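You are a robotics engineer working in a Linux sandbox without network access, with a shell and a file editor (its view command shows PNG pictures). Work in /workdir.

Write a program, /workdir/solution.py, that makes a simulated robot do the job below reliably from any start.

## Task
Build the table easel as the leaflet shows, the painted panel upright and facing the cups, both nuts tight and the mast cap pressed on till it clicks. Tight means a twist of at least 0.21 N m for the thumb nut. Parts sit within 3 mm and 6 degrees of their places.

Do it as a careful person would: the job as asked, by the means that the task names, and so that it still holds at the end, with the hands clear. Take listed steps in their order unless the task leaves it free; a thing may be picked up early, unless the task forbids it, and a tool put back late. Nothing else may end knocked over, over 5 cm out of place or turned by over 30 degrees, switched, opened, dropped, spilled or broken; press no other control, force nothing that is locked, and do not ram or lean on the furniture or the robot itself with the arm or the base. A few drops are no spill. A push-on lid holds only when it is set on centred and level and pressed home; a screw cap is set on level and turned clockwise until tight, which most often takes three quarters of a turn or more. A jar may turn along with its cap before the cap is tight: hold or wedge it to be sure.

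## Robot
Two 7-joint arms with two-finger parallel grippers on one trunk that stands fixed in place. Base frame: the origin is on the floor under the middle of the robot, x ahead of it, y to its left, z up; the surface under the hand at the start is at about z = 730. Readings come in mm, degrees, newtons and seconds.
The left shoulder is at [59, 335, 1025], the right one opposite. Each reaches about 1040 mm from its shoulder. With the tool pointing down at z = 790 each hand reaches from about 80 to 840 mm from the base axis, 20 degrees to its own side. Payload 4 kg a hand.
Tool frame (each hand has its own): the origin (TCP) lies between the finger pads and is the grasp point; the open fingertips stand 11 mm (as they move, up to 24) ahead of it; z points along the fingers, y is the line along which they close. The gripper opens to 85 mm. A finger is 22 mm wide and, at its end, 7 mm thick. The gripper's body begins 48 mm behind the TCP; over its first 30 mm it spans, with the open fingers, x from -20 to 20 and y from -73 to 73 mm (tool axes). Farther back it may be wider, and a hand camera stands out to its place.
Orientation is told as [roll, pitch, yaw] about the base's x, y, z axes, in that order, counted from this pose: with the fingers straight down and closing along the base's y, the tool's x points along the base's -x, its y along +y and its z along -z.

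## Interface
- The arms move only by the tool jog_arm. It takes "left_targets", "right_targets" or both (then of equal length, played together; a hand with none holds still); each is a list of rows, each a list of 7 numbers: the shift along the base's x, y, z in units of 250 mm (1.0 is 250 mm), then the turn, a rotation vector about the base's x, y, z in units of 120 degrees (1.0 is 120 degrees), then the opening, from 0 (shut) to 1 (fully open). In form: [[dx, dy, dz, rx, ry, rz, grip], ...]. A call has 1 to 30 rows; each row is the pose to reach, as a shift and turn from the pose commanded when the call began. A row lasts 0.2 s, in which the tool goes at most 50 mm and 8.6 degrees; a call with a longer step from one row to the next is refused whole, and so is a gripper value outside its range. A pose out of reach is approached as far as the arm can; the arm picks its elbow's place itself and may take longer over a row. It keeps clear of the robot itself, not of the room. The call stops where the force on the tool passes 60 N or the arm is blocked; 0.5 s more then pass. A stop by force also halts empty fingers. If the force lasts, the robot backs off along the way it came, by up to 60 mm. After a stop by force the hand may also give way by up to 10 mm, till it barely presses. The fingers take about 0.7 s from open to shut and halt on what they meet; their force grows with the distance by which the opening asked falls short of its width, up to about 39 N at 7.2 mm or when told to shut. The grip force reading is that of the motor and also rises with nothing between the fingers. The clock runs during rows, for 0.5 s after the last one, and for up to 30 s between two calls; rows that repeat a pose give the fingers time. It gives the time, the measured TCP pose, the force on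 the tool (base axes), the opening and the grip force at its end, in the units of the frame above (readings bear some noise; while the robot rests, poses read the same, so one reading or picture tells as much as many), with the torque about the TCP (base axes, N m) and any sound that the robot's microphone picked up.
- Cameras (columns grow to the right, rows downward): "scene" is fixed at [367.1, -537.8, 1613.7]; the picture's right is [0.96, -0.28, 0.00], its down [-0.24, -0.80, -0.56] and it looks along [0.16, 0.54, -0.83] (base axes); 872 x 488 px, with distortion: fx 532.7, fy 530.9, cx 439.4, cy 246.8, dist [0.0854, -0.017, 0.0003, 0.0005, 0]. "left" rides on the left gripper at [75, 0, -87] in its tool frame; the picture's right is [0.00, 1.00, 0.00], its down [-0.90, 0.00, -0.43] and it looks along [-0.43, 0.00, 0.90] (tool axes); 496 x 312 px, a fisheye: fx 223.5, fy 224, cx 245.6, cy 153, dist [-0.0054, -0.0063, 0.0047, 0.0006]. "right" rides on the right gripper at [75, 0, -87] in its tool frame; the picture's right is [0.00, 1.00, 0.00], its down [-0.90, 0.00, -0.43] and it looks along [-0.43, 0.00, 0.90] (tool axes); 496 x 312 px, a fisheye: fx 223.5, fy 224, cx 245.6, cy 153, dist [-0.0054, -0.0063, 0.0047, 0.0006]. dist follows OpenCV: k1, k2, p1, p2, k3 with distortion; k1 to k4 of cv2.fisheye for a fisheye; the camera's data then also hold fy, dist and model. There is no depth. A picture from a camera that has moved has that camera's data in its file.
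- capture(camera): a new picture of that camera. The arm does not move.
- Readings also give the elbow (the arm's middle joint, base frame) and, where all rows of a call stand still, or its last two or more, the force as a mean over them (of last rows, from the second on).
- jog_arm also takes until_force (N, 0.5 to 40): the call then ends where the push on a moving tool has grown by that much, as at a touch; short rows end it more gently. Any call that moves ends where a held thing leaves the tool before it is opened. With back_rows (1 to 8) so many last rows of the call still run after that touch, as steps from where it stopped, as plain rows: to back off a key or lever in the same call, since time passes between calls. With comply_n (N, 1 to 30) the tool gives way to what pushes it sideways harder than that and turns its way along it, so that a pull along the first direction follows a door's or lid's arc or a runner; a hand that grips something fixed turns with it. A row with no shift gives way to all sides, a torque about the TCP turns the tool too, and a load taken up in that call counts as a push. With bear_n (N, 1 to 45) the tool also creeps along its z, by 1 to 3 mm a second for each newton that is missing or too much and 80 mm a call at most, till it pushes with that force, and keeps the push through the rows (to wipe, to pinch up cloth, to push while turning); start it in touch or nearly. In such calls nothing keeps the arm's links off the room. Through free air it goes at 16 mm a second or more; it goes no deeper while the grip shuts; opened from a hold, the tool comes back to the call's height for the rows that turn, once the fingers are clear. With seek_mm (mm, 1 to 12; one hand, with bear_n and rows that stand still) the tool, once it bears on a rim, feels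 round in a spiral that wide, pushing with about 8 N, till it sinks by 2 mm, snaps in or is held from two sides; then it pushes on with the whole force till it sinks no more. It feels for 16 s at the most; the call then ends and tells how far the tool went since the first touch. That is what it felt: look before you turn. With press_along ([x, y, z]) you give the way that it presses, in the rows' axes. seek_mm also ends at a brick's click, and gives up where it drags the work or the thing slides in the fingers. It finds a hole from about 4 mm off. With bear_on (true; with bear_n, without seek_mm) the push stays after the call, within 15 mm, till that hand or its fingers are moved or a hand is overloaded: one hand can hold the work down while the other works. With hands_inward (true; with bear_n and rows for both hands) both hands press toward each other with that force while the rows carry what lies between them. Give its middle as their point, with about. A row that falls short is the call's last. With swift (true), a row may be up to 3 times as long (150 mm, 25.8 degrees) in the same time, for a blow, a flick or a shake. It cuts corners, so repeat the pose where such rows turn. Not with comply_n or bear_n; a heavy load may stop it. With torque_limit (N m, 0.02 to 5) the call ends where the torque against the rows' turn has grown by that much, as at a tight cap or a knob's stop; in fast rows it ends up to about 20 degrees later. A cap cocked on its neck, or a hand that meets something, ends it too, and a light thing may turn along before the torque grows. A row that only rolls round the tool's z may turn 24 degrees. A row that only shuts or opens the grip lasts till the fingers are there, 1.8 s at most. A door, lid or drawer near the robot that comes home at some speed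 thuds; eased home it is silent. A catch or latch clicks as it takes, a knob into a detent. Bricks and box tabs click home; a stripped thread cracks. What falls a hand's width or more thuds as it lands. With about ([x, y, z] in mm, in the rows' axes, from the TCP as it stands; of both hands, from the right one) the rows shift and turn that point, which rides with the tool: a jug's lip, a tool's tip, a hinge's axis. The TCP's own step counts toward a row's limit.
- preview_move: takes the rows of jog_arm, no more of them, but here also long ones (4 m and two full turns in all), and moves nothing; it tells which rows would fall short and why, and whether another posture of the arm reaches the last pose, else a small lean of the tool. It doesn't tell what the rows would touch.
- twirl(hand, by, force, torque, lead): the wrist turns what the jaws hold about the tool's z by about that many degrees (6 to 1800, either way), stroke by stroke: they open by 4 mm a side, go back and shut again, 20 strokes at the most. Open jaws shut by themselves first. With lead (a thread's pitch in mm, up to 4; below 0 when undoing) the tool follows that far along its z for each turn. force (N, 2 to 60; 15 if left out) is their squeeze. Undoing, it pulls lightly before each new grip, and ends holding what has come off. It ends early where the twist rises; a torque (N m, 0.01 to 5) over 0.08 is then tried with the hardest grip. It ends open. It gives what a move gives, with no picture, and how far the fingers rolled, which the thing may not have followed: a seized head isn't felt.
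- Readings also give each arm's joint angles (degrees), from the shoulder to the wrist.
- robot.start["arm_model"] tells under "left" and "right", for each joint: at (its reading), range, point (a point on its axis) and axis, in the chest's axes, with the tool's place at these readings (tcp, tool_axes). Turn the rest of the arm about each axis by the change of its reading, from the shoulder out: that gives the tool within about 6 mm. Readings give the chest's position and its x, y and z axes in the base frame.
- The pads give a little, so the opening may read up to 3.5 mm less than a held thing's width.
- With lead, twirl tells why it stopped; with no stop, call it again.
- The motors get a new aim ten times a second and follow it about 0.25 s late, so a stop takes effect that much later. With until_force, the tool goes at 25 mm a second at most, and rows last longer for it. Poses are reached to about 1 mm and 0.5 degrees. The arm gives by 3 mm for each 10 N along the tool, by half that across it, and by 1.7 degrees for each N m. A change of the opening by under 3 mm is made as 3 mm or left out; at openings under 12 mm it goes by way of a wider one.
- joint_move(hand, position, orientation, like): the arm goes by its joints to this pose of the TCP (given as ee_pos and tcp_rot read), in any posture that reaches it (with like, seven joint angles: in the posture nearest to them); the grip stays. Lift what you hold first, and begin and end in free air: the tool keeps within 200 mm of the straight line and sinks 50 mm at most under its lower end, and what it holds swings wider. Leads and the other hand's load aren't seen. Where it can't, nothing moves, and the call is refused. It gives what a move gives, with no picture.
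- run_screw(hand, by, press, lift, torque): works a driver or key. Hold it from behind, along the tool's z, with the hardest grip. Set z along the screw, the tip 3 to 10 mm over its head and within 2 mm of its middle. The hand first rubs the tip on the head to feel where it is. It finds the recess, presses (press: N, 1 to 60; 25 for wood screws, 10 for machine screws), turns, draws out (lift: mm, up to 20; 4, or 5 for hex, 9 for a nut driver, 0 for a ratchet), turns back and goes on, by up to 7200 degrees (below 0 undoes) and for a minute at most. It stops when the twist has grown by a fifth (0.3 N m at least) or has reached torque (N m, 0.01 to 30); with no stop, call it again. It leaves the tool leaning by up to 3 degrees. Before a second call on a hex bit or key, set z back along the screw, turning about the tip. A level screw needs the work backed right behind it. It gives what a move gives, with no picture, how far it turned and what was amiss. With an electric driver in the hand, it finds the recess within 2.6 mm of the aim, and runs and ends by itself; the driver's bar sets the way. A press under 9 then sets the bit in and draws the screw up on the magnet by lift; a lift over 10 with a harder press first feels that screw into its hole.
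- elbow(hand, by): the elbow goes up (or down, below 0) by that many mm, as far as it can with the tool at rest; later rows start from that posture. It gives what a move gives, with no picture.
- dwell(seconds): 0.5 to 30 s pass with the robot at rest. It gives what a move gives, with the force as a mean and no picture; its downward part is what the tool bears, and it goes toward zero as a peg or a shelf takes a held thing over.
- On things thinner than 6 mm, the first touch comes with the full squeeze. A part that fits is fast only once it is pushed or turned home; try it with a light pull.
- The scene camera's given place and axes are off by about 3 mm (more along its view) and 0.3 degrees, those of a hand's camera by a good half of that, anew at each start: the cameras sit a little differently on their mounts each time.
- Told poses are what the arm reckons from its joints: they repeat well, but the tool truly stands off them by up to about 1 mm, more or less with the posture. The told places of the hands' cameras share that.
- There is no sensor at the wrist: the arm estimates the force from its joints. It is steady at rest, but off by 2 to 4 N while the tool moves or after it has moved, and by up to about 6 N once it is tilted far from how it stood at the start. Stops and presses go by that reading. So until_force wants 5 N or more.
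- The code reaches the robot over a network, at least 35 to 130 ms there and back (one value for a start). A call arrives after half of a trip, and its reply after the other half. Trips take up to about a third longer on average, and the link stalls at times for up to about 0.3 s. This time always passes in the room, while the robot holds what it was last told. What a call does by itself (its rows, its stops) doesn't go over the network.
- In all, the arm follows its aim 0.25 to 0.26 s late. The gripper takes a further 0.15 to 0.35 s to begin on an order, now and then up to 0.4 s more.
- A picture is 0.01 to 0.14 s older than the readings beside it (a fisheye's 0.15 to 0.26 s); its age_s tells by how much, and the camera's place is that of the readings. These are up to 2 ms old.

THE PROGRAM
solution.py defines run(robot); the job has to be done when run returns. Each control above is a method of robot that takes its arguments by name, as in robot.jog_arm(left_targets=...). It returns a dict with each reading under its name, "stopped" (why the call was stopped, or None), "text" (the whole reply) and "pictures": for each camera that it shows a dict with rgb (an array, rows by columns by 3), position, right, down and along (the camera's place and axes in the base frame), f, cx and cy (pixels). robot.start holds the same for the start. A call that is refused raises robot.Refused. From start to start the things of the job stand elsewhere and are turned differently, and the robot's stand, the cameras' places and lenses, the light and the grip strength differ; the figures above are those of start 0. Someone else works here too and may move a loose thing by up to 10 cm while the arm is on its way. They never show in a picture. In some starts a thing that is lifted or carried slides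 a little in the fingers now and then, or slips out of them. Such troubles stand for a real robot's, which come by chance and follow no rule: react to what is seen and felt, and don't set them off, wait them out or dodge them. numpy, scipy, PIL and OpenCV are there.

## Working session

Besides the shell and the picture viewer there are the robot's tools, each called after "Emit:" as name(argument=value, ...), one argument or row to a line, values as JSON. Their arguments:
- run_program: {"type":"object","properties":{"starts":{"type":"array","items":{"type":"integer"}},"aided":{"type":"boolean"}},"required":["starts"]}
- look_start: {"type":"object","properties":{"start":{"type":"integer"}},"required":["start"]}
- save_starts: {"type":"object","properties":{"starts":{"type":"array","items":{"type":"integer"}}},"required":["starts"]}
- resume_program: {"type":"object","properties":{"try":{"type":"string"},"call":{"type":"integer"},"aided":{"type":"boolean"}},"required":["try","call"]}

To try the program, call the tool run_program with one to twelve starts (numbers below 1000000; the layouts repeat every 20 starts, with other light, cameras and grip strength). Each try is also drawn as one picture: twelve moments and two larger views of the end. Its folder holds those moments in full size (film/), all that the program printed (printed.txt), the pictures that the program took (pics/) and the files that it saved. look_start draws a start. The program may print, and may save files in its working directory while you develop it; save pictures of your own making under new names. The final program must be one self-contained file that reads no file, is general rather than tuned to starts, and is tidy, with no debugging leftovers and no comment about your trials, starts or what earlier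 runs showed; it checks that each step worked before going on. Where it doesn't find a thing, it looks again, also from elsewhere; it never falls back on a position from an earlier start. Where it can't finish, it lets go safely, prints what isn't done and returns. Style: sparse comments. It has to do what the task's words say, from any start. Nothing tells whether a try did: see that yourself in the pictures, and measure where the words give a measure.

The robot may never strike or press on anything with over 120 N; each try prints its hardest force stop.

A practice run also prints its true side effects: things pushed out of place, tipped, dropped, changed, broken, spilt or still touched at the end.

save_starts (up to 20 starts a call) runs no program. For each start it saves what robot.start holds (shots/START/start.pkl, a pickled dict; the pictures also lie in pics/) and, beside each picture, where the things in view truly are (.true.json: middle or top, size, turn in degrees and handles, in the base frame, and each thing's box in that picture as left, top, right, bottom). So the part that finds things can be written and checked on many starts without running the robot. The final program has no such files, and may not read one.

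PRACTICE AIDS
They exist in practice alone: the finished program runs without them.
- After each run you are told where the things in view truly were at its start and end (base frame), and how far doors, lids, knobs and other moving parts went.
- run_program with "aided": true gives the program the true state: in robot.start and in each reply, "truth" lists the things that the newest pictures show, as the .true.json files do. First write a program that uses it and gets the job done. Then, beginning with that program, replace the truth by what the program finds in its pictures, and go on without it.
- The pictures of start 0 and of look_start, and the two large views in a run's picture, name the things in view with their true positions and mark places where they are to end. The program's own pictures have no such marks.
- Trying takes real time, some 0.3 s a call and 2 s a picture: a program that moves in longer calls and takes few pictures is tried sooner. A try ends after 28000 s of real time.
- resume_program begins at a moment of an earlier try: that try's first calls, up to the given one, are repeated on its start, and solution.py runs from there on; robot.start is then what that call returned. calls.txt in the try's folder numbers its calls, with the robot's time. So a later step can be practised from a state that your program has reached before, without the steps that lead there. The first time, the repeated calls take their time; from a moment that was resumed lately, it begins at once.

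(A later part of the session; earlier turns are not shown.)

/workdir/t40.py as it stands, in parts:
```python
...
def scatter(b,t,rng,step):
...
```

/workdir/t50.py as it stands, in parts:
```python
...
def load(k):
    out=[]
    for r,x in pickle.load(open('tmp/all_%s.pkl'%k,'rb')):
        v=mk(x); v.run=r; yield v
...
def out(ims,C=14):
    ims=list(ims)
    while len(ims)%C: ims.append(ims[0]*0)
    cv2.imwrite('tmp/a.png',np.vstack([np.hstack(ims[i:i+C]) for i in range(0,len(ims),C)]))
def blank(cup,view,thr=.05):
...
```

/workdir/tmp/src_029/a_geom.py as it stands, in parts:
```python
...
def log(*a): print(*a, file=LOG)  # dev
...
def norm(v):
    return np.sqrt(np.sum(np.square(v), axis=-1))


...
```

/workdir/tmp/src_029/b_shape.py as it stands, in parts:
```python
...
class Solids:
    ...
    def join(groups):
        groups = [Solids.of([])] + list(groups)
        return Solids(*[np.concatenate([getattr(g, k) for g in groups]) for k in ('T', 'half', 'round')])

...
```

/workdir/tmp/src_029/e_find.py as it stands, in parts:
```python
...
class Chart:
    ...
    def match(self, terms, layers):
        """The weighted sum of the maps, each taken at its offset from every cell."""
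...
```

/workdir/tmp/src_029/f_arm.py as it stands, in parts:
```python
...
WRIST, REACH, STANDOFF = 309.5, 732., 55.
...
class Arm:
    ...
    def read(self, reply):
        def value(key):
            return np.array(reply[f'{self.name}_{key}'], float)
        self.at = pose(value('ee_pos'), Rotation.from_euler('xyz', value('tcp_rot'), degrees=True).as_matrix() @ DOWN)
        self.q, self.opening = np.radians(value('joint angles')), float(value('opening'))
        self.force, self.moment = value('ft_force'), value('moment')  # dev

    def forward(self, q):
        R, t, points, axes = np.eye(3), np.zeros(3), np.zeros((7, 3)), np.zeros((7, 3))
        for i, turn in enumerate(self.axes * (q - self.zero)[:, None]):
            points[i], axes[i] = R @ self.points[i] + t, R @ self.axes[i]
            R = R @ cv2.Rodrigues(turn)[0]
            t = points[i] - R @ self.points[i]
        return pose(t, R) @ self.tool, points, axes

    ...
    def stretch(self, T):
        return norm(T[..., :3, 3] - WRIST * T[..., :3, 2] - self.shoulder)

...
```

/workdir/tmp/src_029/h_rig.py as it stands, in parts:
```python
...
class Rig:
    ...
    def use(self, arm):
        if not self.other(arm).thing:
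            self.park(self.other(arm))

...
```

View /workdir/runs/030_start103/film.png

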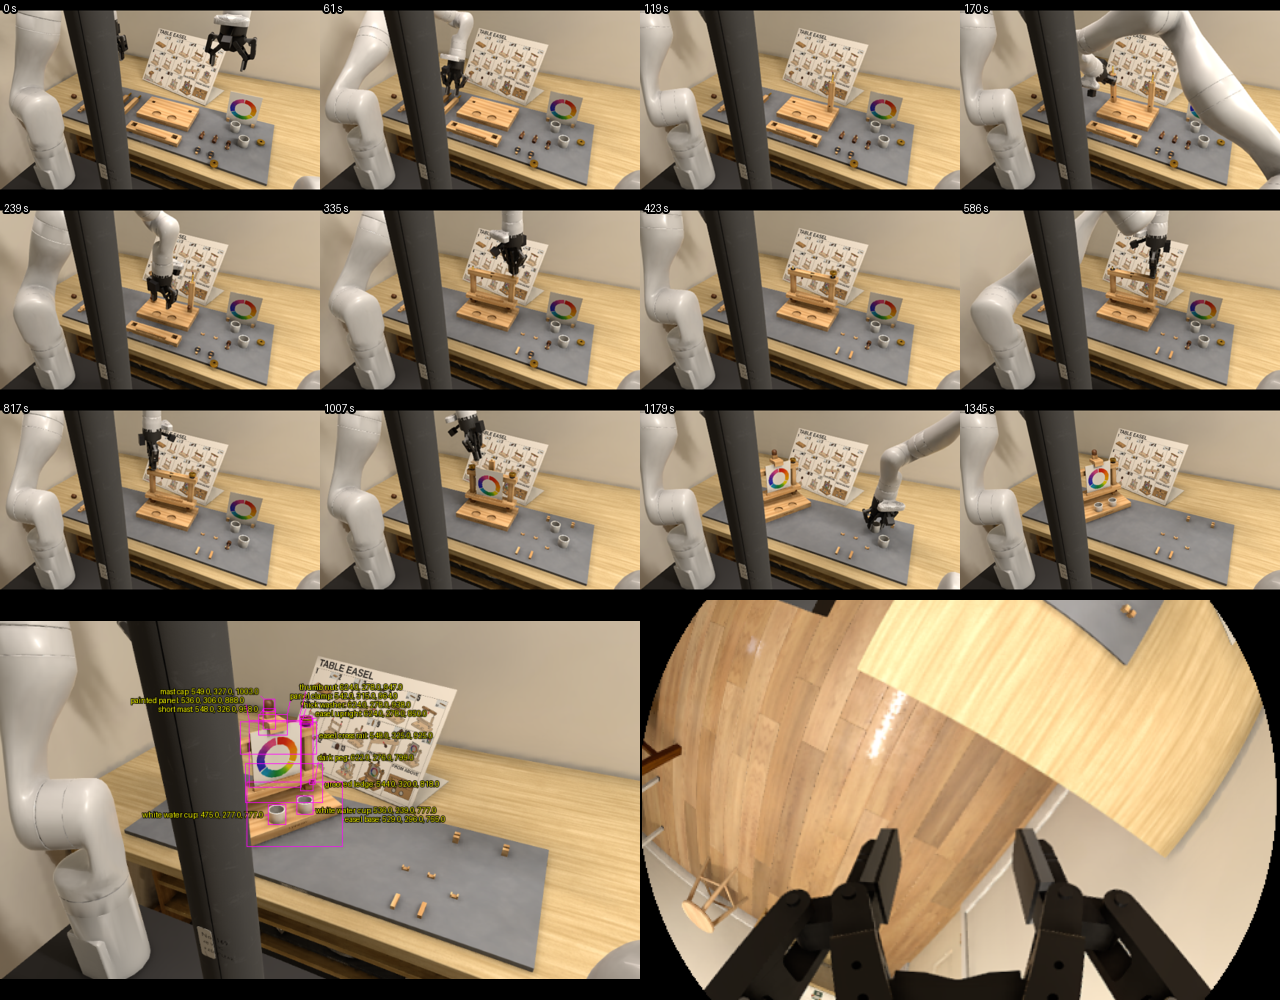

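```bash
cd /workdir && awk '{t=$0} /./' runs/030_start103/calls.txt | grep -nE "" | awk -F: '{print}' | sed -n 1,3p | cut -c1-250; grep -E " (109[5-9]|11[0-5][0-9])\.[0-9]" runs/030_start103/calls.txt | cut -c1-420 | tail -22
```

```text
1:1 2.3 s jog_arm
2:2 2.4 s capture
3:3 2.4 s capture
597 1097.8 s jog_arm
598 1099.0 s jog_arm
599 1099.0 s capture
600 1101.2 s jog_arm
601 1103.2 s jog_arm
602 1103.3 s preview_move
603 1108.8 s jog_arm
604 1113.6 s jog_arm
605 1113.7 s capture
606 1115.0 s jog_arm
607 1117.6 s jog_arm
608 1134.0 s joint_move
609 1135.0 s jog_arm
610 1137.1 s jog_arm
611 1138.4 s preview_move
612 1143.0 s jog_arm
613 1147.6 s jog_arm
614 1152.2 s jog_arm
615 1153.3 s jog_arm
616 1153.4 s capture
617 1154.0 s preview_move
618 1158.6 s jog_arm
```

```bash
cd /workdir && sed -n 22,80p src/h_rig.py; sed -n 110,161p src/h_rig.py; cat src/f_arm.py
```

```text
    """The robot and what it knows of the table."""

    def __init__(self, robot):
        self.robot = robot
        self.arms = [Arm(robot.start, name) for name in ('left', 'right')]
        self.things, self.fitted, self.views, self.faults = [], {}, [], []
        self.mat = self.base = None
        self.heard, self.redone = '', set()
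        self.reply = robot.start  # dev

    def read(self, reply):
        for arm in self.arms:
            arm.read(reply)
            if arm.thing:
                arm.thing.T = arm.at @ arm.hold
        self.heard += str(reply.get('heard') or '')
        self.reply = reply  # dev
        if reply.get('heard'): log('   heard', reply['heard'])  # dev

    def jog(self, paths, touching=False, **options):
        """Plays each arm's poses. Returns why the robot stopped, if it did."""
        count = max(map(len, paths.values())) + 1
        paths = {arm: list(path) + [path[-1]] * (count - len(path)) for arm, path in paths.items()}
        size = 20 if any(gap(arm.aim, T)[1] > 80 for arm, path in paths.items() for T in path) else 30
        for first in range(0, count, size):
            pieces = {arm: path[first:first + size] for arm, path in paths.items()}
            targets = {f'{arm.name}_targets': rows_for(arm, piece) for arm, piece in pieces.items()}
            reply = self.robot.jog_arm(**targets, **options)
            self.read(reply)
            stopped = reply['stopped'] or ('out of reach' if 'out of reach' in reply['text'] else '')
            if stopped and 'as was asked' not in stopped: log('   STOP', stopped[:150], [l for l in reply['text'].split('\n') if 'reach' in l])  # dev
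            for arm, piece in pieces.items():
                if not stopped:
                    arm.aim = piece[-1]
                elif "row's line" in stopped:
                    line = chain([arm.aim, *piece], .2, 1.)
                    arm.aim = min(line, key=lambda T: np.hypot(*gap(T, arm.at)))
                else:
                    arm.aim = arm.at
            if 'left the tool' in stopped:
                if any(arm.thing for arm in paths):
                    raise Astray
                # Shut fingers that come away from a touch are taken to have lost something.
                here = min(range(first, count)[:size], key=lambda i: sum(np.hypot(*gap(path[i], arm.at)) for arm, path in paths.items()))
                return self.jog({arm: chain([arm.aim, *path[here:]]) for arm, path in paths.items()}, touching, **options)
            if stopped:
                return stopped
        if not touching:
            for arm in paths:
                # The joints stick a little, so the commanded pose is learnt from many readings.
                miss = offset(arm.at, arm.aim, np.zeros(3))
                if norm(miss[:3]) > 1.2 or norm(miss[3:]) > .6: log('   miss', miss)  # dev
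                arm.aim = nudged(arm.aim, miss * (.2 if norm(miss[:3]) < 1.5 and norm(miss[3:]) < .8 else 1), arm.aim[:3, 3])
        return ''

    def move(self, arm, *goals, touching=False):
        if self.jog({arm: chain([arm.aim, *goals])}, touching):
            raise Blocked(f'the {arm.name} arm was held up')

    def travel(self, arm, goal, then=()):
        """Takes the hand to a pose, around what is in the way, if it can go on from there. Tells whether it went."""
        room, balls = self.room(arm), self.balls(arm)
        path, q = arm.route(arm.q, arm.aim, goal, balls, room, then)
        for y, yaw in itertools.product((200, 420), (60, 200)):
            if path is None:
                middle = pose([460, y * arm.side, 1100], rot(Z * yaw * arm.side) @ DOWN)
                first, q = arm.route(arm.q, arm.aim, middle, balls, room)
                more, q = arm.route(q, middle, goal, balls, room, then) if first else (None, None)
                path = more and first + more
        if path is None:
            return False
        q = arm.follow(arm.q, path)[-1]  # dev
        said = self.robot.preview_move(**{f'{arm.name}_targets': rows_for(arm, spread(np.array(path), 30))})['text']  # dev
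        began = self.reply['t']  # dev
        stopped = self.jog({arm: path})
        if stopped or np.abs(q - arm.q).max() > .2 or 'row' in said or self.reply['t'] - began > .3 * len(path) + 2: log('   travel', arm.name, len(path), '%.1fs' % (self.reply['t'] - began), np.degrees(q).round(), np.degrees(arm.q).round(), said[:200])  # dev
        if stopped and stopped != 'out of reach':
            raise Blocked(f'the {arm.name} arm was held up')
        return not stopped

    def park(self, arm, afresh=False):
        if gap(arm.aim, arm.rest)[0] > 20 and not self.travel(arm, arm.rest):
            high = np.r_[arm.aim[:2, 3], max(arm.aim[2, 3], arm.rest[2, 3])]
            if not any(self.travel(arm, arm.within_reach(pose(high, R @ arm.aim[:3, :3]))) for R in (swing(arm.aim[:3, 2], -Z), LEVEL)):
                self.jog({arm: between(arm.aim, arm.within_reach(pose(high, arm.aim[:3, :3])))})
        if afresh or gap(arm.aim, arm.rest)[0] > 20 or not arm.at_ease(arm.q):
            began, q = self.reply['t'], arm.q  # dev
            angles = Rotation.from_matrix(arm.rest[:3, :3] @ DOWN).as_euler('xyz', degrees=True)
            for _ in range(3):
                with contextlib.suppress(self.robot.Refused):
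                    self.read(self.robot.joint_move(hand=arm.name, position=arm.rest[:3, 3].tolist(), orientation=angles.tolist(),
                                                    like=np.degrees(arm.home).tolist()))
                    arm.aim = arm.rest if gap(arm.at, arm.rest)[0] < 3 else arm.at
                    break
            if gap(arm.aim, arm.rest)[0] > 20:
                raise Blocked(f'the {arm.name} arm could not be taken aside')
            log('   unwound', arm.name, np.degrees(q).round(), np.degrees(arm.q).round(), '%.1fs' % (self.reply['t'] - began), gap(arm.at, arm.aim))  # dev

    def reach(self, arm, goal, then=()):
        if not self.travel(arm, goal, then):
            self.park(arm, True)
            self.jaws(arm, arm.grip)
            if not self.travel(arm, goal, then) and not self.travel(arm, goal):
                raise Blocked(f'the {arm.name} arm found no way')

    def unwind(self):
        """Rests an arm whose elbow or wrist has drifted into an awkward posture."""
        for arm in self.arms:
            if not arm.at_ease(arm.route(arm.q, arm.aim, arm.rest, self.balls(arm), self.room(arm))[1]):
                self.park(arm)



# ---------------------------------------------------------------- an arm's reach and bulk

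WRIST, REACH, STANDOFF = 309.5, 732., 55.


def beads(start, end, radius):
    n = int(np.ceil(norm(np.subtract(end, start)) / radius)) + 1
    return np.column_stack([np.linspace(start, end, n), np.full(n, radius)])


def packed(x, y, z):
    """Rows of centre and radius: balls that fill a block, and points on its corners."""
    T, half, _ = box(x, y, z)
    r = half.min()
    centres = itertools.product(*[np.linspace(r - h, h - r, int(np.ceil((h - r) * 1.4 / r)) + 1) for h in half])
    corners = np.array(list(itertools.product(SIDES, repeat=3))) * half
    return np.vstack([[(*c, r) for c in centres], np.c_[corners, np.zeros(8)]]) + np.r_[T[:3, 3], 0]


@functools.lru_cache(None)
def hand_balls(width):
    """The gripper, its camera and the wrist as balls, each as large as it has to be kept clear."""
    w, t = width / 2, tip(width)
    pad = packed(10.5, (w, w + 7), (t - 37.5, t - .7))
    links = np.vstack([packed(7, (w + 6, w + 13), (t - 45, t - 7)), packed(14, (w + 5, w + 30), (t - 57, t - 42)),
                       *[beads((x, w + 26, t - 48), (x, 62, -78), 8) for x in (-5, 5)],
                       *[beads((x, w + 7, t - 47), (x, 13, -80), 6) for x in (-13.5, 13.5)]]) + [0, 0, 0, .7]
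    finger = np.vstack([pad, links])
    body = np.vstack([packed(20, 42, (-100, -50)), packed((-56, -28), 20, (-122, -84)), packed((66, 100), 16, (-118, -84)),
                      packed((38, 78), 48, (-176, -136)), beads((0, 0, -125), (0, 0, -290), 47), [(0, 0, -WRIST, 62)]])
    return np.vstack([finger, finger * [1, -1, 1, 1], body + [0, 0, 0, 3]])


def load_balls(thing, hold):
    points = np.vstack([spread(thing.shape.hull, 120), spread(thing.shape.faces[:, 0], 120)])
    return np.c_[place(hold, points), np.zeros(len(points))]


class Room:
    """What must not be touched."""

    def __init__(self, things, extra=()):
        self.groups = [t.shape.bulk.moved(t.T) for t in things] + list(extra)
        self.bounds = []
        for g in self.groups:
            size = np.einsum('mij,mj->mi', np.abs(g.T[:, :3, :3]), g.half)
            self.bounds.append([(g.T[:, :3, 3] - size).min(0), (g.T[:, :3, 3] + size).max(0)])
        self.bounds = np.reshape(self.bounds, (-1, 2, 3))

    def touches(self, points, radii):
        low, high = points - radii[:, None], points + radii[:, None]
        if low[:, 2].min() < TABLE:
            return True
        for i in np.flatnonzero((self.bounds[:, 0] < high.max(0)).all(1) & (self.bounds[:, 1] > low.min(0)).all(1)):
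            near = ((high > self.bounds[i, 0]) & (low < self.bounds[i, 1])).all(1)
            if near.any() and (self.groups[i].distance(points[near]) < radii[near, None]).any():
                return True
        return False

    def admits(self, balls, poses, margins=0.):
        poses, margins = np.array(poses), np.broadcast_to(margins, len(poses))
        for k in range(0, len(poses), 6):
            T = poses[k:k + 6]
            points = balls[:, :3] @ T[:, :3, :3].transpose(0, 2, 1) + T[:, None, :3, 3]
            if self.touches(points.reshape(-1, 3), (balls[:, 3] + margins[k:k + 6, None]).ravel()):
                return False
        return True


def backed(T, distance=STANDOFF):
    return shifted(T, -T[:3, 2] * distance)


def glide(A, B, spin=0):
    """Poses after A up to B. The tool swings the short way and rolls `spin` whole turns more than it has to."""
    lean = rotvec(swing(A[:3, 2], B[:3, 2]))
    x = B[:3, 0] @ rot(lean) @ A[:3, :3]
    roll = np.degrees(np.arctan2(x[1], x[0])) + 360 * spin
    d = B[:3, 3] - A[:3, 3]
    n = int(max(1, np.ceil(norm(d) / 45), np.ceil(np.hypot(norm(lean), roll) / 8.2)))
    return [pose(A[:3, 3] + d * k, rot(lean * k) @ A[:3, :3] @ rot(Z * roll * k)) for k in np.arange(1, n + 1) / n]


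class Arm:
    def __init__(self, start, name):
        self.name, self.side = name, 1 if name == 'left' else -1
        model, chest = start['arm_model'][name], pose(start['chest position'], np.transpose(start['chest axes']))
        self.zero, (self.low, self.high) = np.radians(model['at']), np.radians(np.transpose(model['range']))
        self.points, self.axes = place(chest, model['point']), unit(np.array(model['axis']) @ chest[:3, :3].T)
        self.tool = squared(chest @ pose(model['tcp'], np.transpose(model['tool_axes'])))
        self.shoulder = place(chest, [59, 335 * self.side, 0])
        self.mount = Mount()
        self.thing = self.plan = self.hold = self.seat = self.source = self.glimpse = None
        self.read(start)
        self.lenses = [inv(self.at) @ camera_pose(start['pictures'][name])]
        self.aim, self.grip = self.at, 85.
        self.rest = pose([460, 510 * self.side, 1100], rot(Z * 60 * self.side) @ DOWN)
        self.home = self.follow(np.radians([-35, 20, -30, 95, 10, 70, 120]), [self.rest] * 4)[-1]

    def read(self, reply):
        def value(key):
            return np.array(reply[f'{self.name}_{key}'], float)
        self.at = pose(value('ee_pos'), Rotation.from_euler('xyz', value('tcp_rot'), degrees=True).as_matrix() @ DOWN)
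        self.q, self.opening = np.radians(value('joint angles')), float(value('opening'))
        self.force, self.moment = value('ft_force'), value('moment')  # dev

    def forward(self, q):
        R, t, points, axes = np.eye(3), np.zeros(3), np.zeros((7, 3)), np.zeros((7, 3))
        for i, turn in enumerate(self.axes * (q - self.zero)[:, None]):
            points[i], axes[i] = R @ self.points[i] + t, R @ self.axes[i]
            R = R @ cv2.Rodrigues(turn)[0]
            t = points[i] - R @ self.points[i]
        return pose(t, R) @ self.tool, points, axes

    def follow(self, q, poses):
        """The postures in which the arm takes the poses, as far as it can."""
        postures = []
        T, points, axes = self.forward(q)
        for goal in poses:
            for _ in range(12):
                miss = np.r_[(goal[:3, 3] - T[:3, 3]) / 1000, cv2.Rodrigues(goal[:3, :3] @ T[:3, :3].T)[0].ravel()]
                if norm(miss[:3]) < .002 and norm(miss[3:]) < .006:
                    break
                J = np.hstack([cross(axes, T[:3, 3] - points) / 1000, axes]).T
                step = J.T @ np.linalg.solve(J @ J.T + 1e-4 * np.eye(6), miss)
                q = q + step * min(1, .4 / np.abs(step).max())
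                T, points, axes = self.forward(q)
            else:
                break
            if self.slack(q) < 1 or points[3, 1] * self.side < 0 or points[3, 0] < 0:
                break
            postures.append(q)
        return postures

    def slack(self, q):
        return np.degrees(np.minimum(q - self.low, self.high - q).min())

    def at_ease(self, q):
        """Whether a posture at the resting pose is near the usual one."""
        return q is not None and np.abs(q - self.home)[3:6].max() < .45 and abs(q[2] - self.home[2]) < .9

    def stretch(self, T):
        return norm(T[..., :3, 3] - WRIST * T[..., :3, 2] - self.shoulder)

    def within_reach(self, T, far=REACH - 15, near=280.):
        """The pose, shifted on the level till the wrist is neither too far from the shoulder nor too near."""
        out = T[:3, 3] - WRIST * T[:3, 2] - self.shoulder
        level = np.clip(norm(out[:2]), *np.sqrt(np.maximum(np.square([near, far]) - out[2] ** 2, 0)))
        return shifted(T, unit(out * [1, 1, 0]) * (level - norm(out[:2])))

    def bulk(self):
        points = self.forward(self.q)[1]
        wrist = place(self.at, -Z * WRIST)
        links = [(self.shoulder, points[3], 80), (points[3], wrist, 80), (wrist, place(self.at, Z * 40), 125)]
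        return Solids.of([rod(r, 0, norm(b - a), a, unit(b - a)) for a, b, r in links])

    def takes(self, q, poses, room):
        """The last posture, if the arm can follow the poses with its forearm clear."""
        postures = self.follow(q, poses)
        if len(postures) == len(poses) and self.slack(postures[-1]) > 4:
            balls = np.vstack([beads(self.forward(p)[1][3], place(T, -Z * WRIST), 60) for p, T in zip(postures[::-2], poses[::-2])])
            if not room.touches(balls[:, :3], balls[:, 3]):
                return postures[-1]

    def route(self, q, A, B, balls, room, then=()):
        """A clear way from A to B over whatever stands between, and the last posture once it has gone on through `then`."""
        onward = chain([B, *then])
        ends = self.stretch(A), self.stretch(B)
        for out, spin in itertools.product((0, 70), (0, min(SIDES, key=lambda s: len(glide(A, B, s))))):
            blind, (C, D) = 0, (backed(T, out) for T in (A, B))
            for rise in (0, 40, 90, 150, 220, 290):
                c, d = (shifted(T, Z * max(0, min(C[2, 3], D[2, 3]) + rise - T[2, 3])) for T in (C, D))
                up, down = ([T for P, Q in zip(leg, leg[1:]) if gap(P, Q)[0] for T in between(P, Q, 45)] for leg in ((A, C, c), (d, D, B)))
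                path = up + up[-1:] + glide(c, d, spin) + [d] * bool(down) + down
                path = [self.within_reach(T, max(REACH - 15, *ends), min(300, *ends)) for T in path]
                path = chain([A, *path], 49.5, 8.5)
                fine = np.array(chain([A, *path], 16, 4.2))
                away = np.min([norm(fine[:, :3, 3] - T[:3, 3]) + 80 * norm(norm(fine[:, :3, :3] - T[:3, :3])) for T in (A, B)], 0)
                if room.admits(balls, fine, np.minimum(away / 4, 11)):
                    end = self.takes(q, path, room)
                    if end is not None and onward:
                        end = self.takes(end, onward, room)
                    if end is not None:
                        return path, end
                    blind += 1
                    if blind > 1:
                        break
        return None, None
```

```bash
cd /workdir && grep -hE "out of reach|unwound" runs/02[4-9]_*/log.txt runs/030_*/log.txt | grep -c unwound; grep -E "STOP out of reach" runs/02[0-9]_*/log.txt runs/030_*/log.txt | cut -c1-260; echo; grep -E "   travel" runs/02[4-9]_*/log.txt runs/030_*/log.txt | grep -v "every row is in reach" | cut -c1-330; echo; grep -A4 "1099 done" runs/030_start103/log.txt | cut -c1-260; grep -n "def strain" -A16 src/g_plan.py
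```

```text
452
runs/021_start11/log.txt:   STOP out of reach ["left hand out of reach, approached as far as the arm can: row 4 (row 4: the arm would meet the robot's body; short by 38.0 mm and 0.0 degrees)"]
runs/021_start4/log.txt:   STOP out of reach ["left hand out of reach, approached as far as the arm can: row 17 (row 17: the arm would meet the robot's body; short by 3.0 mm and 8.0 degrees)"]
runs/025_start48/log.txt:   STOP out of reach ["left hand out of reach, approached as far as the arm can: row 4 (row 4: the arm would meet the robot's body; short by 42.0 mm and 0.0 degrees)"]
runs/025_start51/log.txt:   STOP out of reach ["left hand out of reach, approached as far as the arm can: row 4 (row 4: the arm would meet the robot's body; short by 43.0 mm and 0.0 degrees)"]
runs/026_start74/log.txt:   STOP out of reach ['right hand out of reach, approached as far as the arm can: row 1 (row 1: joint 6, 7 at its end (1 is at the shoulder); short by 24.0 mm and 3.0 degrees)']
runs/027_start0/log.txt:   STOP out of reach ['right hand out of reach, approached as far as the arm can: row 6 (row 6: joint 6 at its end (1 is at the shoulder); short by 9.0 mm and 0.0 degrees)']
runs/027_start5/log.txt:   STOP out of reach ['right hand out of reach, approached as far as the arm can: row 6 (row 6: joint 6 at its end (1 is at the shoulder); short by 8.0 mm and 1.0 degrees)']
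runs/028_start88/log.txt:   STOP out of reach ["left hand out of reach, approached as far as the arm can: row 4 (row 4: the arm would meet the robot's body; short by 41.0 mm and 0.0 degrees)"]
runs/028_start91/log.txt:   STOP out of reach ["left hand out of reach, approached as far as the arm can: row 4 (row 4: the arm would meet the robot's body; short by 45.0 mm and 0.0 degrees)"]
runs/030_start103/log.txt:   STOP out of reach ["left hand out of reach, approached as far as the arm can: row 2 (row 2: the arm would meet the robot's body; short by 24.0 mm and 0.0 degrees)"]
runs/030_start103/log.txt:   STOP out of reach ["left hand out of reach, approached as far as the arm can: row 1 (row 1: the arm would meet the robot's body; short by 40.0 mm and 0.0 degrees)"]

runs/024_start15/log.txt:   travel right 53 12.7s [ 32.  43. -14.  91.  27.  36. 149.] [ 32.  43. -14.  92.  28.  36. 148.] right hand would fall short: row 28 (row 28: joint 6 at its end (1 is at the shoulder); short by 7.0 mm and 173.0 degrees; another posture of the arm reaches the last pose)
runs/024_start16/log.txt:   travel left 46 11.5s [  23.   52.   39.   39.  -31.   88. -166.] [  23.   52.   38.   40.  -31.   87. -166.] left hand would fall short: row 30 (row 30: joint 3, 6 at its end (1 is at the shoulder); short by 1.0 mm and 60.0 degrees; another posture of the arm reaches the last pose)
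runs/024_start6/log.txt:   travel left 49 12.8s [   8.   61.   49.   65.  -44.   71. -142.] [   8.   61.   49.   65.  -44.   71. -141.] left hand would fall short: row 27 (row 27: joint 6 at its end (1 is at the shoulder); short by 16.0 mm and 208.0 degrees; another posture of the arm reaches the last pose)
runs/025_start40/log.txt:   travel left 44 11.7s [   9.   60.   47.   64.  -46.   66. -140.] [   8.   60.   46.   63.  -45.   66. -141.] left hand would fall short: row 30 (row 30: joint 4 at its end (1 is at the shoulder); short by 3.0 mm and 121.0 degrees; another posture of the arm reaches the last pose)
runs/025_start56/log.txt:   travel left 46 11.4s [  22.   52.   37.   37.  -31.   89. -166.] [  22.   52.   36.   37.  -30.   88. -166.] left hand would fall short: row 30 (row 30: joint 3, 6 at its end (1 is at the shoulder); short by 2.0 mm and 60.0 degrees; another posture of the arm reaches the last pose)
runs/026_start49/log.txt:   travel left 49 12.0s [  19.   53.   35.   35.  -28.   97. -147.] [  18.   53.   34.   35.  -26.   96. -148.] left hand would fall short: row 30 (row 30: joint 6, 7 at its end (1 is at the shoulder); short by 1.0 mm and 5.0 degrees; another posture of the arm reaches the last pose)
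runs/026_start63/log.txt:   travel left 44 11.0s [ 29.  36. -29. 120.  60.  33.  75.] [ 29.  36. -30. 120.  60.  34.  75.] left hand would fall short: row 30 (row 30: joint 4 at its end (1 is at the shoulder); short by 13.0 mm and 193.0 degrees; another posture of the arm reaches the last pose)
runs/026_start64/log.txt:   travel left 47 11.9s [ 36.  47. -11.  35.   8.  98. 167.] [ 36.  48. -12.  34.   9.  98. 167.] left hand would fall short: row 29 (row 29: joint 6 at its end (1 is at the shoulder); short by 15.0 mm and 97.0 degrees; another posture of the arm reaches the last pose)
runs/026_start64/log.txt:   travel right 50 13.1s [  -3.   28.   19.  122.  -16.   33. -116.] [  -3.   28.   20.  121.  -17.   34. -115.] right hand would fall short: row 30 (row 30: joint 4 at its end (1 is at the shoulder); short by 11.0 mm and 169.0 degrees; another posture of the arm reaches the last pose)
runs/026_start66/log.txt:   travel left 49 12.7s [   4.   59.   40.   65.  -36.   68. -146.] [   4.   58.   38.   65.  -35.   68. -146.] left hand would fall short: row 27 (row 27: joint 6 at its end (1 is at the shoulder); short by 17.0 mm and 225.0 degrees; another posture of the arm reaches the last pose)
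runs/026_start67/log.txt:   travel left 49 12.1s [  24.   54.   39.   33.  -31.   98. -148.] [  23.   55.   39.   32.  -31.   99. -148.] left hand would fall short: row 30 (row 30: joint 6, 7 at its end (1 is at the shoulder); short by 1.0 mm and 6.0 degrees; another posture of the arm reaches the last pose)
runs/026_start78/log.txt:   travel right 56 13.4s [ 51.  45.   9.  84.   4.  39. 147.] [ 51.  46.  10.  84.   3.  39. 148.] right hand would fall short: row 27, 28, 29, 30 (row 27: joint 6 at its end (1 is at the shoulder); short by 9.0 mm and 203.0 degrees; another posture of the arm reaches the last pose)
runs/027_start10/log.txt:   travel left 48 12.4s [  23.   57.   18.   46.  -30.   93. -159.] [  24.   57.   19.   46.  -31.   93. -159.] left hand would fall short: row 29 (row 29: joint 6 at its end (1 is at the shoulder); short by 12.0 mm and 132.0 degrees; another posture of the arm reaches the last pose)
runs/027_start18/log.txt:   travel left 52 12.9s [  34.   59.   22.   19.  -19.  103. -166.] [  33.   59.   21.   18.  -18.  103. -166.] left hand would fall short: row 30 (row 30: joint 7 at its end (1 is at the shoulder); short by 9.0 mm and 1.0 degrees; another posture of the arm reaches the last pose)
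runs/028_start80/log.txt:   travel left 49 12.6s [  10.   57.   44.   74.  -56.   50. -134.] [  10.   57.   43.   74.  -56.   49. -133.] left hand would fall short: row 27, 28, 29, 30 (row 27: joint 6, 7 at its end (1 is at the shoulder); short by 2.0 mm and 36.0 degrees; another posture of the arm reaches the last pose)
runs/028_start84/log.txt:   travel right 49 12.4s [ 32.  54. -14.  32.   6. 101. 140.] [ 32.  54. -13.  32.   6. 101. 141.] right hand would fall short: row 30 (row 30: joint 6, 7 at its end (1 is at the shoulder); short by 4.0 mm and 19.0 degrees; another posture of the arm reaches the last pose)
runs/028_start86/log.txt:   travel left 49 13.1s [   3.   58.   37.   65.  -34.   67. -147.] [   3.   58.   37.   65.  -34.   67. -147.] left hand would fall short: row 27 (row 27: joint 6 at its end (1 is at the shoulder); short by 17.0 mm and 227.0 degrees; another posture of the arm reaches the last pose)
runs/028_start88/log.txt:   travel right 56 13.8s [ 47.  39.   1.  97.  14.  31. 153.] [ 47.  39.   2.  97.  13.  31. 153.] right hand would fall short: row 27 (row 27: joint 6 at its end (1 is at the shoulder); short by 9.0 mm and 183.0 degrees; another posture of the arm reaches the last pose)
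runs/030_start93/log.txt:   travel right 46 12.0s [  19.   47.   29.   83.  -25.   57. -134.] [  20.   48.   31.   83.  -27.   57. -133.] right hand would fall short: row 30 (row 30: joint 6 at its end (1 is at the shoulder); short by 18.0 mm and 307.0 degrees; another posture of the arm reaches the last pose)

1099 done #[119] cap m0.64 [ 0.  -0.1  0.1 -0.   0.   0.2]
   travel left 30 10.4s [  41.   65.  -42.  120.  101.   99. -170.] [ -90.  -59. -147.  120.   86.   36. -172.] every row is in reach
   STOP out of reach ["left hand out of reach, approached as far as the arm can: row 2 (row 2: the arm would meet the robot's body; short by 24.0 mm and 0.0 degrees)"]
   STOP out of reach ["left hand out of reach, approached as far as the arm can: row 1 (row 1: the arm would meet the robot's body; short by 40.0 mm and 0.0 degrees)"]
   heard thud, thud
74:def strain(arm, tools):
75-    """How ill the tool poses suit the arm."""
76-    lean = np.degrees(np.arccos(np.clip(-tools[..., 2, 2], -1, 1)))
77-    stretch, outward = arm.stretch(tools), unit((tools[..., :3, 3] - arm.shoulder) * [1, 1, 0])
78-    cost = (lean / 22) ** 2 + 14 * ramp(stretch, 650, REACH) ** 3 + 1.5 * np.sum(tools[..., :3, 0] * outward, -1)
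79-    cost += 8 * ramp(-np.sum(tools[..., :3, 2] * outward, -1), .4, .9) + 3 * ramp(-tools[..., 1, 3] * arm.side, -100, 250)
80-    return np.where((stretch < REACH) & (stretch > 270) & (lean < 100) & (tools[..., 1, 3] * arm.side > -260), cost, np.inf)
81-
82-
83-def gape(room, grip, tool, extras=(14, 9)):
84-    """An opening with which the empty hand can come to this pose or leave it, or None."""
85-    if room.admits(hand_balls(grip.width), [tool], .6):
86-        for extra in extras:
87-            width = min(85, max(grip.width + extra, 12))
88-            if room.admits(hand_balls(width), [backed(tool, d) for d in (0, 7, 15, 25, 40, STANDOFF)], [.6, 1, 1.5, 2, 3, 4]):
89-                return width
90-
```

```bash
cd /workdir && cat > t56.py <<'E'
import pickle,glob,re,numpy as np
exec(''.join(open(f).read() for f in sorted(glob.glob('src/*.py'))))
st=pickle.load(open('shots/3/start.pkl','rb'))
A={n:Arm(st,n) for n in('left','right')}
a=A['left']
T,p,ax=a.forward(np.radians([-85,-66,-134,119,87,22,-175])); print(T.round(2)); print(p.round())
print(np.degrees(a.low),np.degrees(a.high))
rows=[]
for f in glob.glob('runs/02[4-9]_*/log.txt')+glob.glob('runs/030_*/log.txt'):
    for l in open(f):
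        m=re.match(r'   travel (\w+) (\d+) \S+ \[(.*?)\] \[(.*?)\]',l)
        if m:
            q0,q1=(np.array(m[k].split(),float) for k in(3,4)); a=A[m[1]]
            e0,e1=(a.forward(np.radians(q))[1][3]*[1,a.side,1] for q in(q0,q1))
            rows.append((np.hypot(*e1[:2]),f.split('/')[1],m[1],e0.round(),e1.round(),norm(e0-e1).round()))
rows.sort(key=lambda r:r[0]); print(len(rows))
for r in rows[:22]: print(*r[1:])
print(np.percentile([r[-1] for r in rows],[50,90,99,100]))
E
python t56.py
```

```text
[[  0.44   0.27   0.86 474.14]
 [  0.12  -0.96   0.24  62.63]
 [  0.89   0.    -0.45 810.96]
 [  0.     0.     0.     1.  ]]
[[  60.  330.  896.]
 [  55.  331. 1025.]
 [  32.  140. 1110.]
 [  10.  -53. 1192.]
 [ 140.  -25. 1031.]
 [ 208.  -10.  951.]
 [ 352.   29.  875.]]
[-175. -126. -175.    2. -175. -117. -175.] [175. 126. 175. 145. 175. 117. 175.]
5685
026_start66 right [ 240.   63. 1297.] [  43.   -8. 1275.] 210.0
028_start85 right [ 219.   55. 1302.] [  43.   -8. 1275.] 188.0
030_start92 right [ 201.   40. 1296.] [  42.  -21. 1257.] 175.0
025_start45 right [ 152.   30. 1306.] [  49.   -8. 1275.] 114.0
025_start59 left [ 120.   22. 1305.] [  49.   -8. 1275.] 83.0
026_start64 left [ 182.   43. 1307.] [  49.   11. 1299.] 137.0
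026_start62 left [ 226.   65. 1306.] [  29.  -43. 1218.] 241.0
028_start82 left [ 221.   62. 1306.] [  29.  -43. 1218.] 236.0
025_start51 left [ 251.   35. 1255.] [  28.  -45. 1212.] 242.0
028_start91 left [ 251.   35. 1255.] [  28.  -45. 1212.] 242.0
026_start75 right [ 169.   30. 1300.] [  42.  -33. 1237.] 155.0
028_start81 right [ 169.   30. 1300.] [  42.  -33. 1237.] 155.0
030_start103 left [ 351.   87. 1206.] [  43.  -32. 1238.] 332.0
028_start91 left [ 168.   49. 1319.] [  40.   37. 1326.] 129.0
027_start9 right [  57.   40. 1330.] [  46.   35. 1324.] 13.0
030_start99 left [ 186.    0. 1254.] [  41.  -43. 1219.] 155.0
028_start88 left [ 198.   60. 1317.] [  56.  -22. 1256.] 175.0
025_start51 left [ 198.   60. 1317.] [  56.  -22. 1256.] 175.0
028_start90 left [ 192.   48. 1307.] [  60.   11. 1299.] 137.0
026_start64 left [ 136.   26. 1305.] [  61.   -8. 1275.] 88.0
028_start84 left [ 141.   27. 1305.] [  61.   -8. 1275.] 93.0
025_start48 left [ 193.   58. 1316.] [  62.  -22. 1256.] 165.0
[  3.    27.   137.48 492.  ]
```

```bash
cd /workdir && cat > t56.py <<'E'
import pickle,glob,re,numpy as np
exec(''.join(open(f).read() for f in sorted(glob.glob('src/*.py'))))
st=pickle.load(open('shots/3/start.pkl','rb'))
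A={n:Arm(st,n) for n in('left','right')}
rows=[]
for f in glob.glob('runs/028_*/log.txt')+glob.glob('runs/030_*/log.txt')+glob.glob('runs/026_*/log.txt'):
    L=open(f).read().split('\n'); step=''
    for i,l in enumerate(L):
        if l.startswith('== '): step=l[3:].split(' t=')[0]
        m=re.match(r'   travel (\w+) (\d+) (\S+) \[(.*?)\] \[(.*?)\]',l)
        if m:
            q0,q1=(np.array(m[k].split(),float) for k in(4,5)); a=A[m[1]]
            e0,e1=(a.forward(np.radians(q))[1][3]*[1,a.side,1] for q in(q0,q1))
            T=a.forward(np.radians(q1))[0]
            nxt=next((x for x in L[i+1:] if 'travel' not in x),'')
            if norm(e0-e1)>70: rows.append((np.hypot(*e1[:2]),f.split('/')[1][9:],m[1][0],step,q0[:4].astype(int),q1[:4].astype(int),e1.astype(int),'s%d'%a.stretch(T),nxt.strip()[:22]))
rows.sort(key=lambda r:r[0]); print(len(rows))
for r in rows[:60]: print(*r[1:])
E
python t56.py
```

```text
105
85 r ('cap', 0) [ 61  49 -12 115] [ 94  53  36 117] [  43   -8 1274] s404 reseat right [ 0.8  -0
66 r ('cap', 0) [ 57  50 -17 116] [ 94  53  36 117] [  43   -8 1274] s404 reseat right [ 0.8  -0
92 r ('cap', 0) [ 65  50  -6 109] [ 94  56  38 110] [  42  -20 1256] s440 reseat right [ 0.78 -0
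64 l ('cap', 0) [ 68  48 -10 121] [ 93  49  24 122] [  49   11 1298] s376 reseat left [ 0.8   0.
82 l ('cap', 0) [ 60  48  -1 117] [ 96  62  55 118] [  29  -42 1217] s401 reseat left [ 0.8   0.
62 l ('cap', 0) [ 59  48  -2 117] [ 96  62  55 118] [  29  -42 1217] s401 moved upright 16 57 13
91 l ('cap', 0) [ 58  57 -16 108] [ 96  63  41 110] [  27  -45 1211] s440 reseat left [ 0.77  0.
75 r ('cap', 0) [ 71  49  13 113] [ 94  59  48 113] [  42  -32 1237] s426 reseat right [ 0.8  -0
81 r ('cap', 0) [ 71  49  13 113] [ 94  59  49 114] [  42  -33 1237] s421 reseat right [ 0.8  -0
103 l ('cap', 0) [ 41  65 -42 120] [ -90  -59 -147  120] [  42  -32 1238] s379 STOP out of reach ["le
91 l ('nut', -1) [ 70  46 -20 102] [ 95  44  17 104] [  40   37 1326] s467 408 take #[68] nut m0.
99 l ('cap', 0) [ 70  57  -1 103] [ 94  62  38 104] [  40  -42 1218] s469 miss [ 0.8   0.57  0.8
88 l ('upright', -1) [ 64  46   5 101] [ 92  56  51 102] [  55  -21 1255] s480 80 sight #[19] upright
90 l ('cap', 0) [ 66  48 -11 123] [ 91  49  23 124] [  60   10 1298] s365 reseat left [ 0.8   0.
64 l ('upright', -1) [77 48 13 96] [91 53 37 96] [  60   -8 1274] s507 61 sight #[14] upright
84 l ('upright', -1) [76 48 12 96] [91 53 38 96] [  60   -8 1274] s507 65 sight #[14] upright
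91 l ('upright', -1) [ 63  46   4 100] [ 91  56  51 102] [  61  -21 1255] s480 110 sight #[22] uprigh
101 l ('cap', 0) [ 49  56 -16 113] [ 96  69  55 115] [  26  -63 1170] s416 reseat left [ 0.77  0.
90 l ('upright', -1) [ 73  27  25 127] [ 97  39  63 128] [  36   61 1348] s348 62 sight #[14] upright
81 l ('cap', 0) [ 69  55  13 113] [102  80  69 115] [ -17  -78 1091] s417 reseat left [ 0.77  0.
91 l ('upright', 1) [ 60  44  16 132] [ 97  79  81 134] [  20  -82 1098] s316 142 sight #[27] uprigh
88 l ('upright', 1) [ 60  44  16 132] [ 96  78  80 134] [  27  -81 1105] s316 109 sight #[24] uprigh
80 r ('cap', 0) [ 42  55 -16 122] [ 92  70  56 124] [  54  -67 1163] s369 reseat right [ 0.89  0
49 l ('cap', 0) [ 71  51  24 112] [ 89  63  54 113] [  74  -46 1211] s426 reseat left [ 0.8   0.
100 r ('cap', 0) [ 46  54 -11 122] [ 89  66  50 123] [  74  -56 1191] s374 reseat right [ 0.89 -0
73 l ('cap', 0) [ 65  51  11 104] [ 87  61  47 105] [  86  -39 1224] s465 reseat left [ 0.8   0.
67 l ('cap', 0) [ 59  51   2 103] [ 87  61  48 104] [  86  -39 1224] s470 reseat left [ 0.8   0.
97 r ('cup', 1) [ 56  36 -20  98] [ 91  37  34 100] [  62   73 1358] s488 1118 faced #[128] pane
97 l ('cap', 0) [ 60  55  14 116] [ 92  78  67 117] [  54  -82 1106] s407 reseat left [ 0.77  0.
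67 l ('cap', 0) [ 51  54   1 116] [ 92  78  67 117] [  54  -82 1106] s407 reseat left [ 0.77  0.
96 l ('cap', 0) [ 49  54  -4 115] [ 88  69  54 117] [  81  -63 1170] s406 reseat left [ 0.89 -0.
87 l ('cap', 0) [ 58  55  11 116] [ 90  76  63 117] [  68  -79 1120] s406 reseat left [ 0.77  0.
84 r ('ledge', 0) [ 59  32  -1 109] [ 88  37  42 110] [  76   73 1358] s440 237 take #[41] ledge m
98 l ('mast', 0) [ 61  29  28 134] [ 91  78 102 135] [  65  -82 1106] s310 799 sight #[83] mast m
64 r ('ledge', 0) [ 59  32  -1 110] [ 87  37  41 110] [  80   73 1358] s440 216 take #[42] ledge m
72 r ('cup', 1) [ 67  28 -17 113] [105  30  36 114] [  11  121 1387] s419 moved panel -40 60 383
78 r ('cup', 1) [ 65  33 -14 102] [ 88  33  20 103] [  73   99 1376] s472 moved base 943 946 235
67 r ('cup', 1) [ 51  37 -27  98] [84 35 24 99] [  91   88 1367] s491 1069 faced #[124] pane
96 r ('cup', 1) [ 59  36 -10  96] [82 37 27 97] [ 101   77 1359] s501 1354 faced #[137] pane
94 r ('cap', 0) [ 34  55 -17 127] [ 83  67  51 129] [ 115  -55 1184] s341 reseat right [ 0.89  0
85 r ('cup', 1) [ 66  28 -18 112] [102  29  32 114] [  23  126 1391] s419 1093 faced #[129] pane
87 l ('cap', 0) [ 69  52  17 104] [ 80  56  35 104] [ 127  -14 1256] s469 reseat left [ 0.8   0.
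76 r ('cup', 1) [ 59  36 -10  96] [81 36 24 97] [ 105   84 1363] s501 1334 faced #[146] pane
87 r ('cup', 1) [ 50  38 -29  98] [72 34  5 99] [ 138  107 1373] s489 1316 faced #[148] pane
63 l ('cap', 0) [ 52  50 -21 121] [ 68  47   1 121] [ 180   46 1311] s378 miss [ 0.65  0.83 -0.9
72 l ('ledge', 0) [ 47  31  -3 115] [ 67  32  23 116] [ 153  125 1380] s407 231 take #[41] ledge m
99 r ('upright', 1) [51 58 15 71] [64 64 44 71] [ 233   -8 1205] s609 194 take #[29] upright
99 r ('upright', 1) [52 61 16 63] [64 67 47 64] [ 237  -16 1184] s634 moved upright -48 32 4
102 r ('cup', 1) [48 60 19 72] [59 66 45 72] [ 265    2 1191] s606 1184 take #[141] cup m
82 r ('nut', 1) [ 20  24  -2 140] [ 46  26  30 141] [ 194  199 1401] s272 779 inspect #[99] nut 
66 r ('nut', 1) [ 16  25  -5 138] [ 38  26  24 139] [ 211  219 1401] s282 521 inspect #[71] nut 
94 l ('upright', -1) [61 58 12 92] [ 46  59 -12  91] [ 314   75 1242] s523 86 sight #[17] upright
74 l ('upright', -1) [59 58  9 92] [ 45  60 -15  91] [ 321   77 1236] s523 86 sight #[17] upright
80 l ('upright', -1) [ 63  52  21 101] [ 41  52 -13 100] [ 313  117 1284] s481 83 sight #[17] upright
86 r ('cap', 0) [ 50  49 -20 130] [ 38  55 -39 129] [ 334  124 1269] s329 reseat right [ 0.83  0
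95 r ('nut', 1) [14 23 59 77] [-8 17 24 77] [ 183  353 1426] s580 unwound right [ -8.  1
101 r ('cap', 0) [ 45  48 -17 125] [ 30  56 -40 125] [ 363  162 1263] s351 reseat right [ 0.83 -0
73 l ('upright', -1) [ 42  56 -10 110] [ 31  60 -26 110] [ 374  148 1237] s431 82 sight #[19] upright
75 r ('nut', 1) [14 23 60 77] [-11  17  20  77] [ 181  359 1426] s580 wrench left 0 300
89 l ('cap', 0) [ 39  55 -16 125] [ 29  60 -31 125] [ 380  159 1237] s352 reseat left [ 0.89  0.
```

```bash
cd /workdir && cat > t56.py <<'E'
import pickle,glob,re,numpy as np
exec(''.join(open(f).read() for f in sorted(glob.glob('src/*.py'))))
st=pickle.load(open('shots/3/start.pkl','rb'))
A={n:Arm(st,n) for n in('left','right')}
rows=[]
for f in glob.glob('runs/028_*/log.txt')+glob.glob('runs/030_*/log.txt')+glob.glob('runs/026_*/log.txt'):
    L=open(f).read().split('\n'); step=''
    for i,l in enumerate(L):
        if l.startswith('== '): step=l[3:].split(' t=')[0]
        m=re.match(r'   travel (\w+) (\d+) (\S+) \[(.*?)\] \[(.*?)\]',l)
        if m:
            q0,q1=(np.array(m[k].split(),float) for k in(4,5)); a=A[m[1]]
            e0,e1=(a.forward(np.radians(q))[1][3]*[1,a.side,1] for q in(q0,q1))
            T=a.forward(np.radians(q1))[0]
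            w=(T[:3,3]-WRIST*T[:3,2])*[1,a.side,1]
            rows.append((norm(e0-e1),f.split('/')[1][9:],m[1][0],step,q0.astype(int),q1.astype(int),w.astype(int),e0,e1))
rows.sort(key=lambda r:-r[0]); print(len(rows))
for r in rows[:100:4]: print(int(r[0]),*r[1:7])
import matplotlib; matplotlib.use('Agg'); import matplotlib.pyplot as P
d=np.array([r[0] for r in rows]); w=np.array([r[6] for r in rows]); q=np.array([r[4] for r in rows]); e=np.array([r[7] for r in rows])
f,ax=P.subplots(2,2,figsize=(10,8)); ax=ax.ravel()
ax[0].scatter(w[::-1,0],w[::-1,1],c=d[::-1],s=8,vmax=200); ax[0].set_title('wrist xy')
ax[1].scatter(e[::-1,0],e[::-1,1],c=d[::-1],s=8,vmax=200); ax[1].set_title('pred elbow xy')
ax[2].scatter(q[::-1,5],q[::-1,6],c=d[::-1],s=8,vmax=200); ax[2].set_title('q6 q7')
ax[3].scatter(q[::-1,0],q[::-1,4],c=d[::-1],s=8,vmax=200); ax[3].set_title('q1 q5')
P.savefig('tmp/a.png',dpi=80)
E
python t56.py
```

```text
2834
382 98 l ('mast', 0) [ 61  29  28 134 145  51 -10] [ 91  78 102 135  38 -50  66] [ 288  139 1098]
328 88 l ('upright', 1) [ 60  44  16 132 134  56  -5] [ 96  78  80 134  20 -35  83] [ 268   98 1015]
283 81 l ('cap', 0) [  69   55   13  113   79   54 -164] [102  80  69 115 -14  18 -83] [264 -23 961]
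258 87 l ('cap', 0) [  58   55   11  116   92   53 -170] [  90   76   63  117   29    7 -121] [315  26 957]
210 66 r ('cap', 0) [  57   50  -17  116   90   68 -162] [  94   53   36  117   70   29 -152] [ 200  -43 1005]
174 91 l ('upright', -1) [ 63  46   4 100  94  47  39] [ 91  56  51 102  64  15  52] [ 295  -82 1054]
155 99 l ('cap', 0) [  70   57   -1  103   71   69 -159] [  94   62   38  104   44   43 -139] [ 219 -102  967]
151 97 r ('cup', 1) [ 56  36 -20  98  81  62  57] [ 91  37  34 100  56  37  70] [ 226 -104 1158]
136 64 l ('cap', 0) [  68   48  -10  121   85   64 -167] [  93   49   24  122   74   40 -161] [ 149  -29 1003]
132 101 l ('peg', -1) [-51  22 -41  75  14  88 132] [-66  39 -85  74  39  99 110] [ 459  513 1410]
126 80 l ('upright', -1) [ 63  52  21 101 113  38  20] [ 41  52 -13 100 118  59  33] [ 370  -32 1014]
122 64 r ('ledge', 0) [  59   32   -1  110    7   44 -148] [  87   37   41  110  -24   48 -117] [ 275  -33 1135]
116 95 l ('peg', -1) [-54  23 -47  75  17  89 129] [-66  38 -84  74  38  98 110] [ 457  511 1412]
108 49 l ('upright', 1) [-55  24 -50  75  18  89 128] [-66  38 -83  75  38  98 111] [ 459  511 1405]
101 90 l ('mast', 0) [-14  17  15  76  -4  87 149] [-53  23 -44  75  15  89 131] [ 460  515 1405]
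100 96 r ('cup', 1) [ 59  36 -10  96  79  55  61] [82 37 27 97 60 37 70] [ 264 -102 1159]
97 93 l ('upright', -1) [ 40  49  -8 107 124  57  25] [ 24  54 -33 107 128  71  37] [ 368   15 1019]
95 96 l ('peg', 0) [ -53   23  -45   75 -164  -89  -50] [ -65   35  -77   74 -146  -96  -66] [ 460  515 1408]
93 94 l ('upright', -1) [ 61  58  12  92 111  52  24] [ 46  59 -12  91 119  67  33] [368 -84 977]
90 99 r ('upright', 1) [  52   61   16   63   14   83 -136] [  64   67   47   64  -12   83 -119] [ 508 -111 1056]
88 73 l ('peg', -1) [-62  29 -64  75  26  92 121] [-66  41 -88  74  41 100 108] [ 460  514 1409]
87 64 l ('cup', -1) [  6  20  45  77 -14  89 158] [-30  18  -8  75   2  87 143] [ 462  512 1409]
82 80 l ('peg', -1) [-61  28 -62  74  25  91 123] [-66  39 -85  74  39  99 110] [ 459  513 1410]
79 81 l ('cup', 1) [ -2  22 -36  91  14  51 143] [-17  31 -64  90  34  57 127] [ 451  160 1320]
74 74 l ('peg', 0) [-38  19 -20  75   6  87 139] [-59  26 -56  75  21  90 125] [ 458  514 1406]Traceback (most recent call last):
  File "/workdir/t56.py", line 19, in <module>
    import matplotlib; matplotlib.use('Agg'); import matplotlib.pyplot as P
    ^^^^^^^^^^^^^^^^^
ModuleNotFoundError: No module named 'matplotlib'
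```

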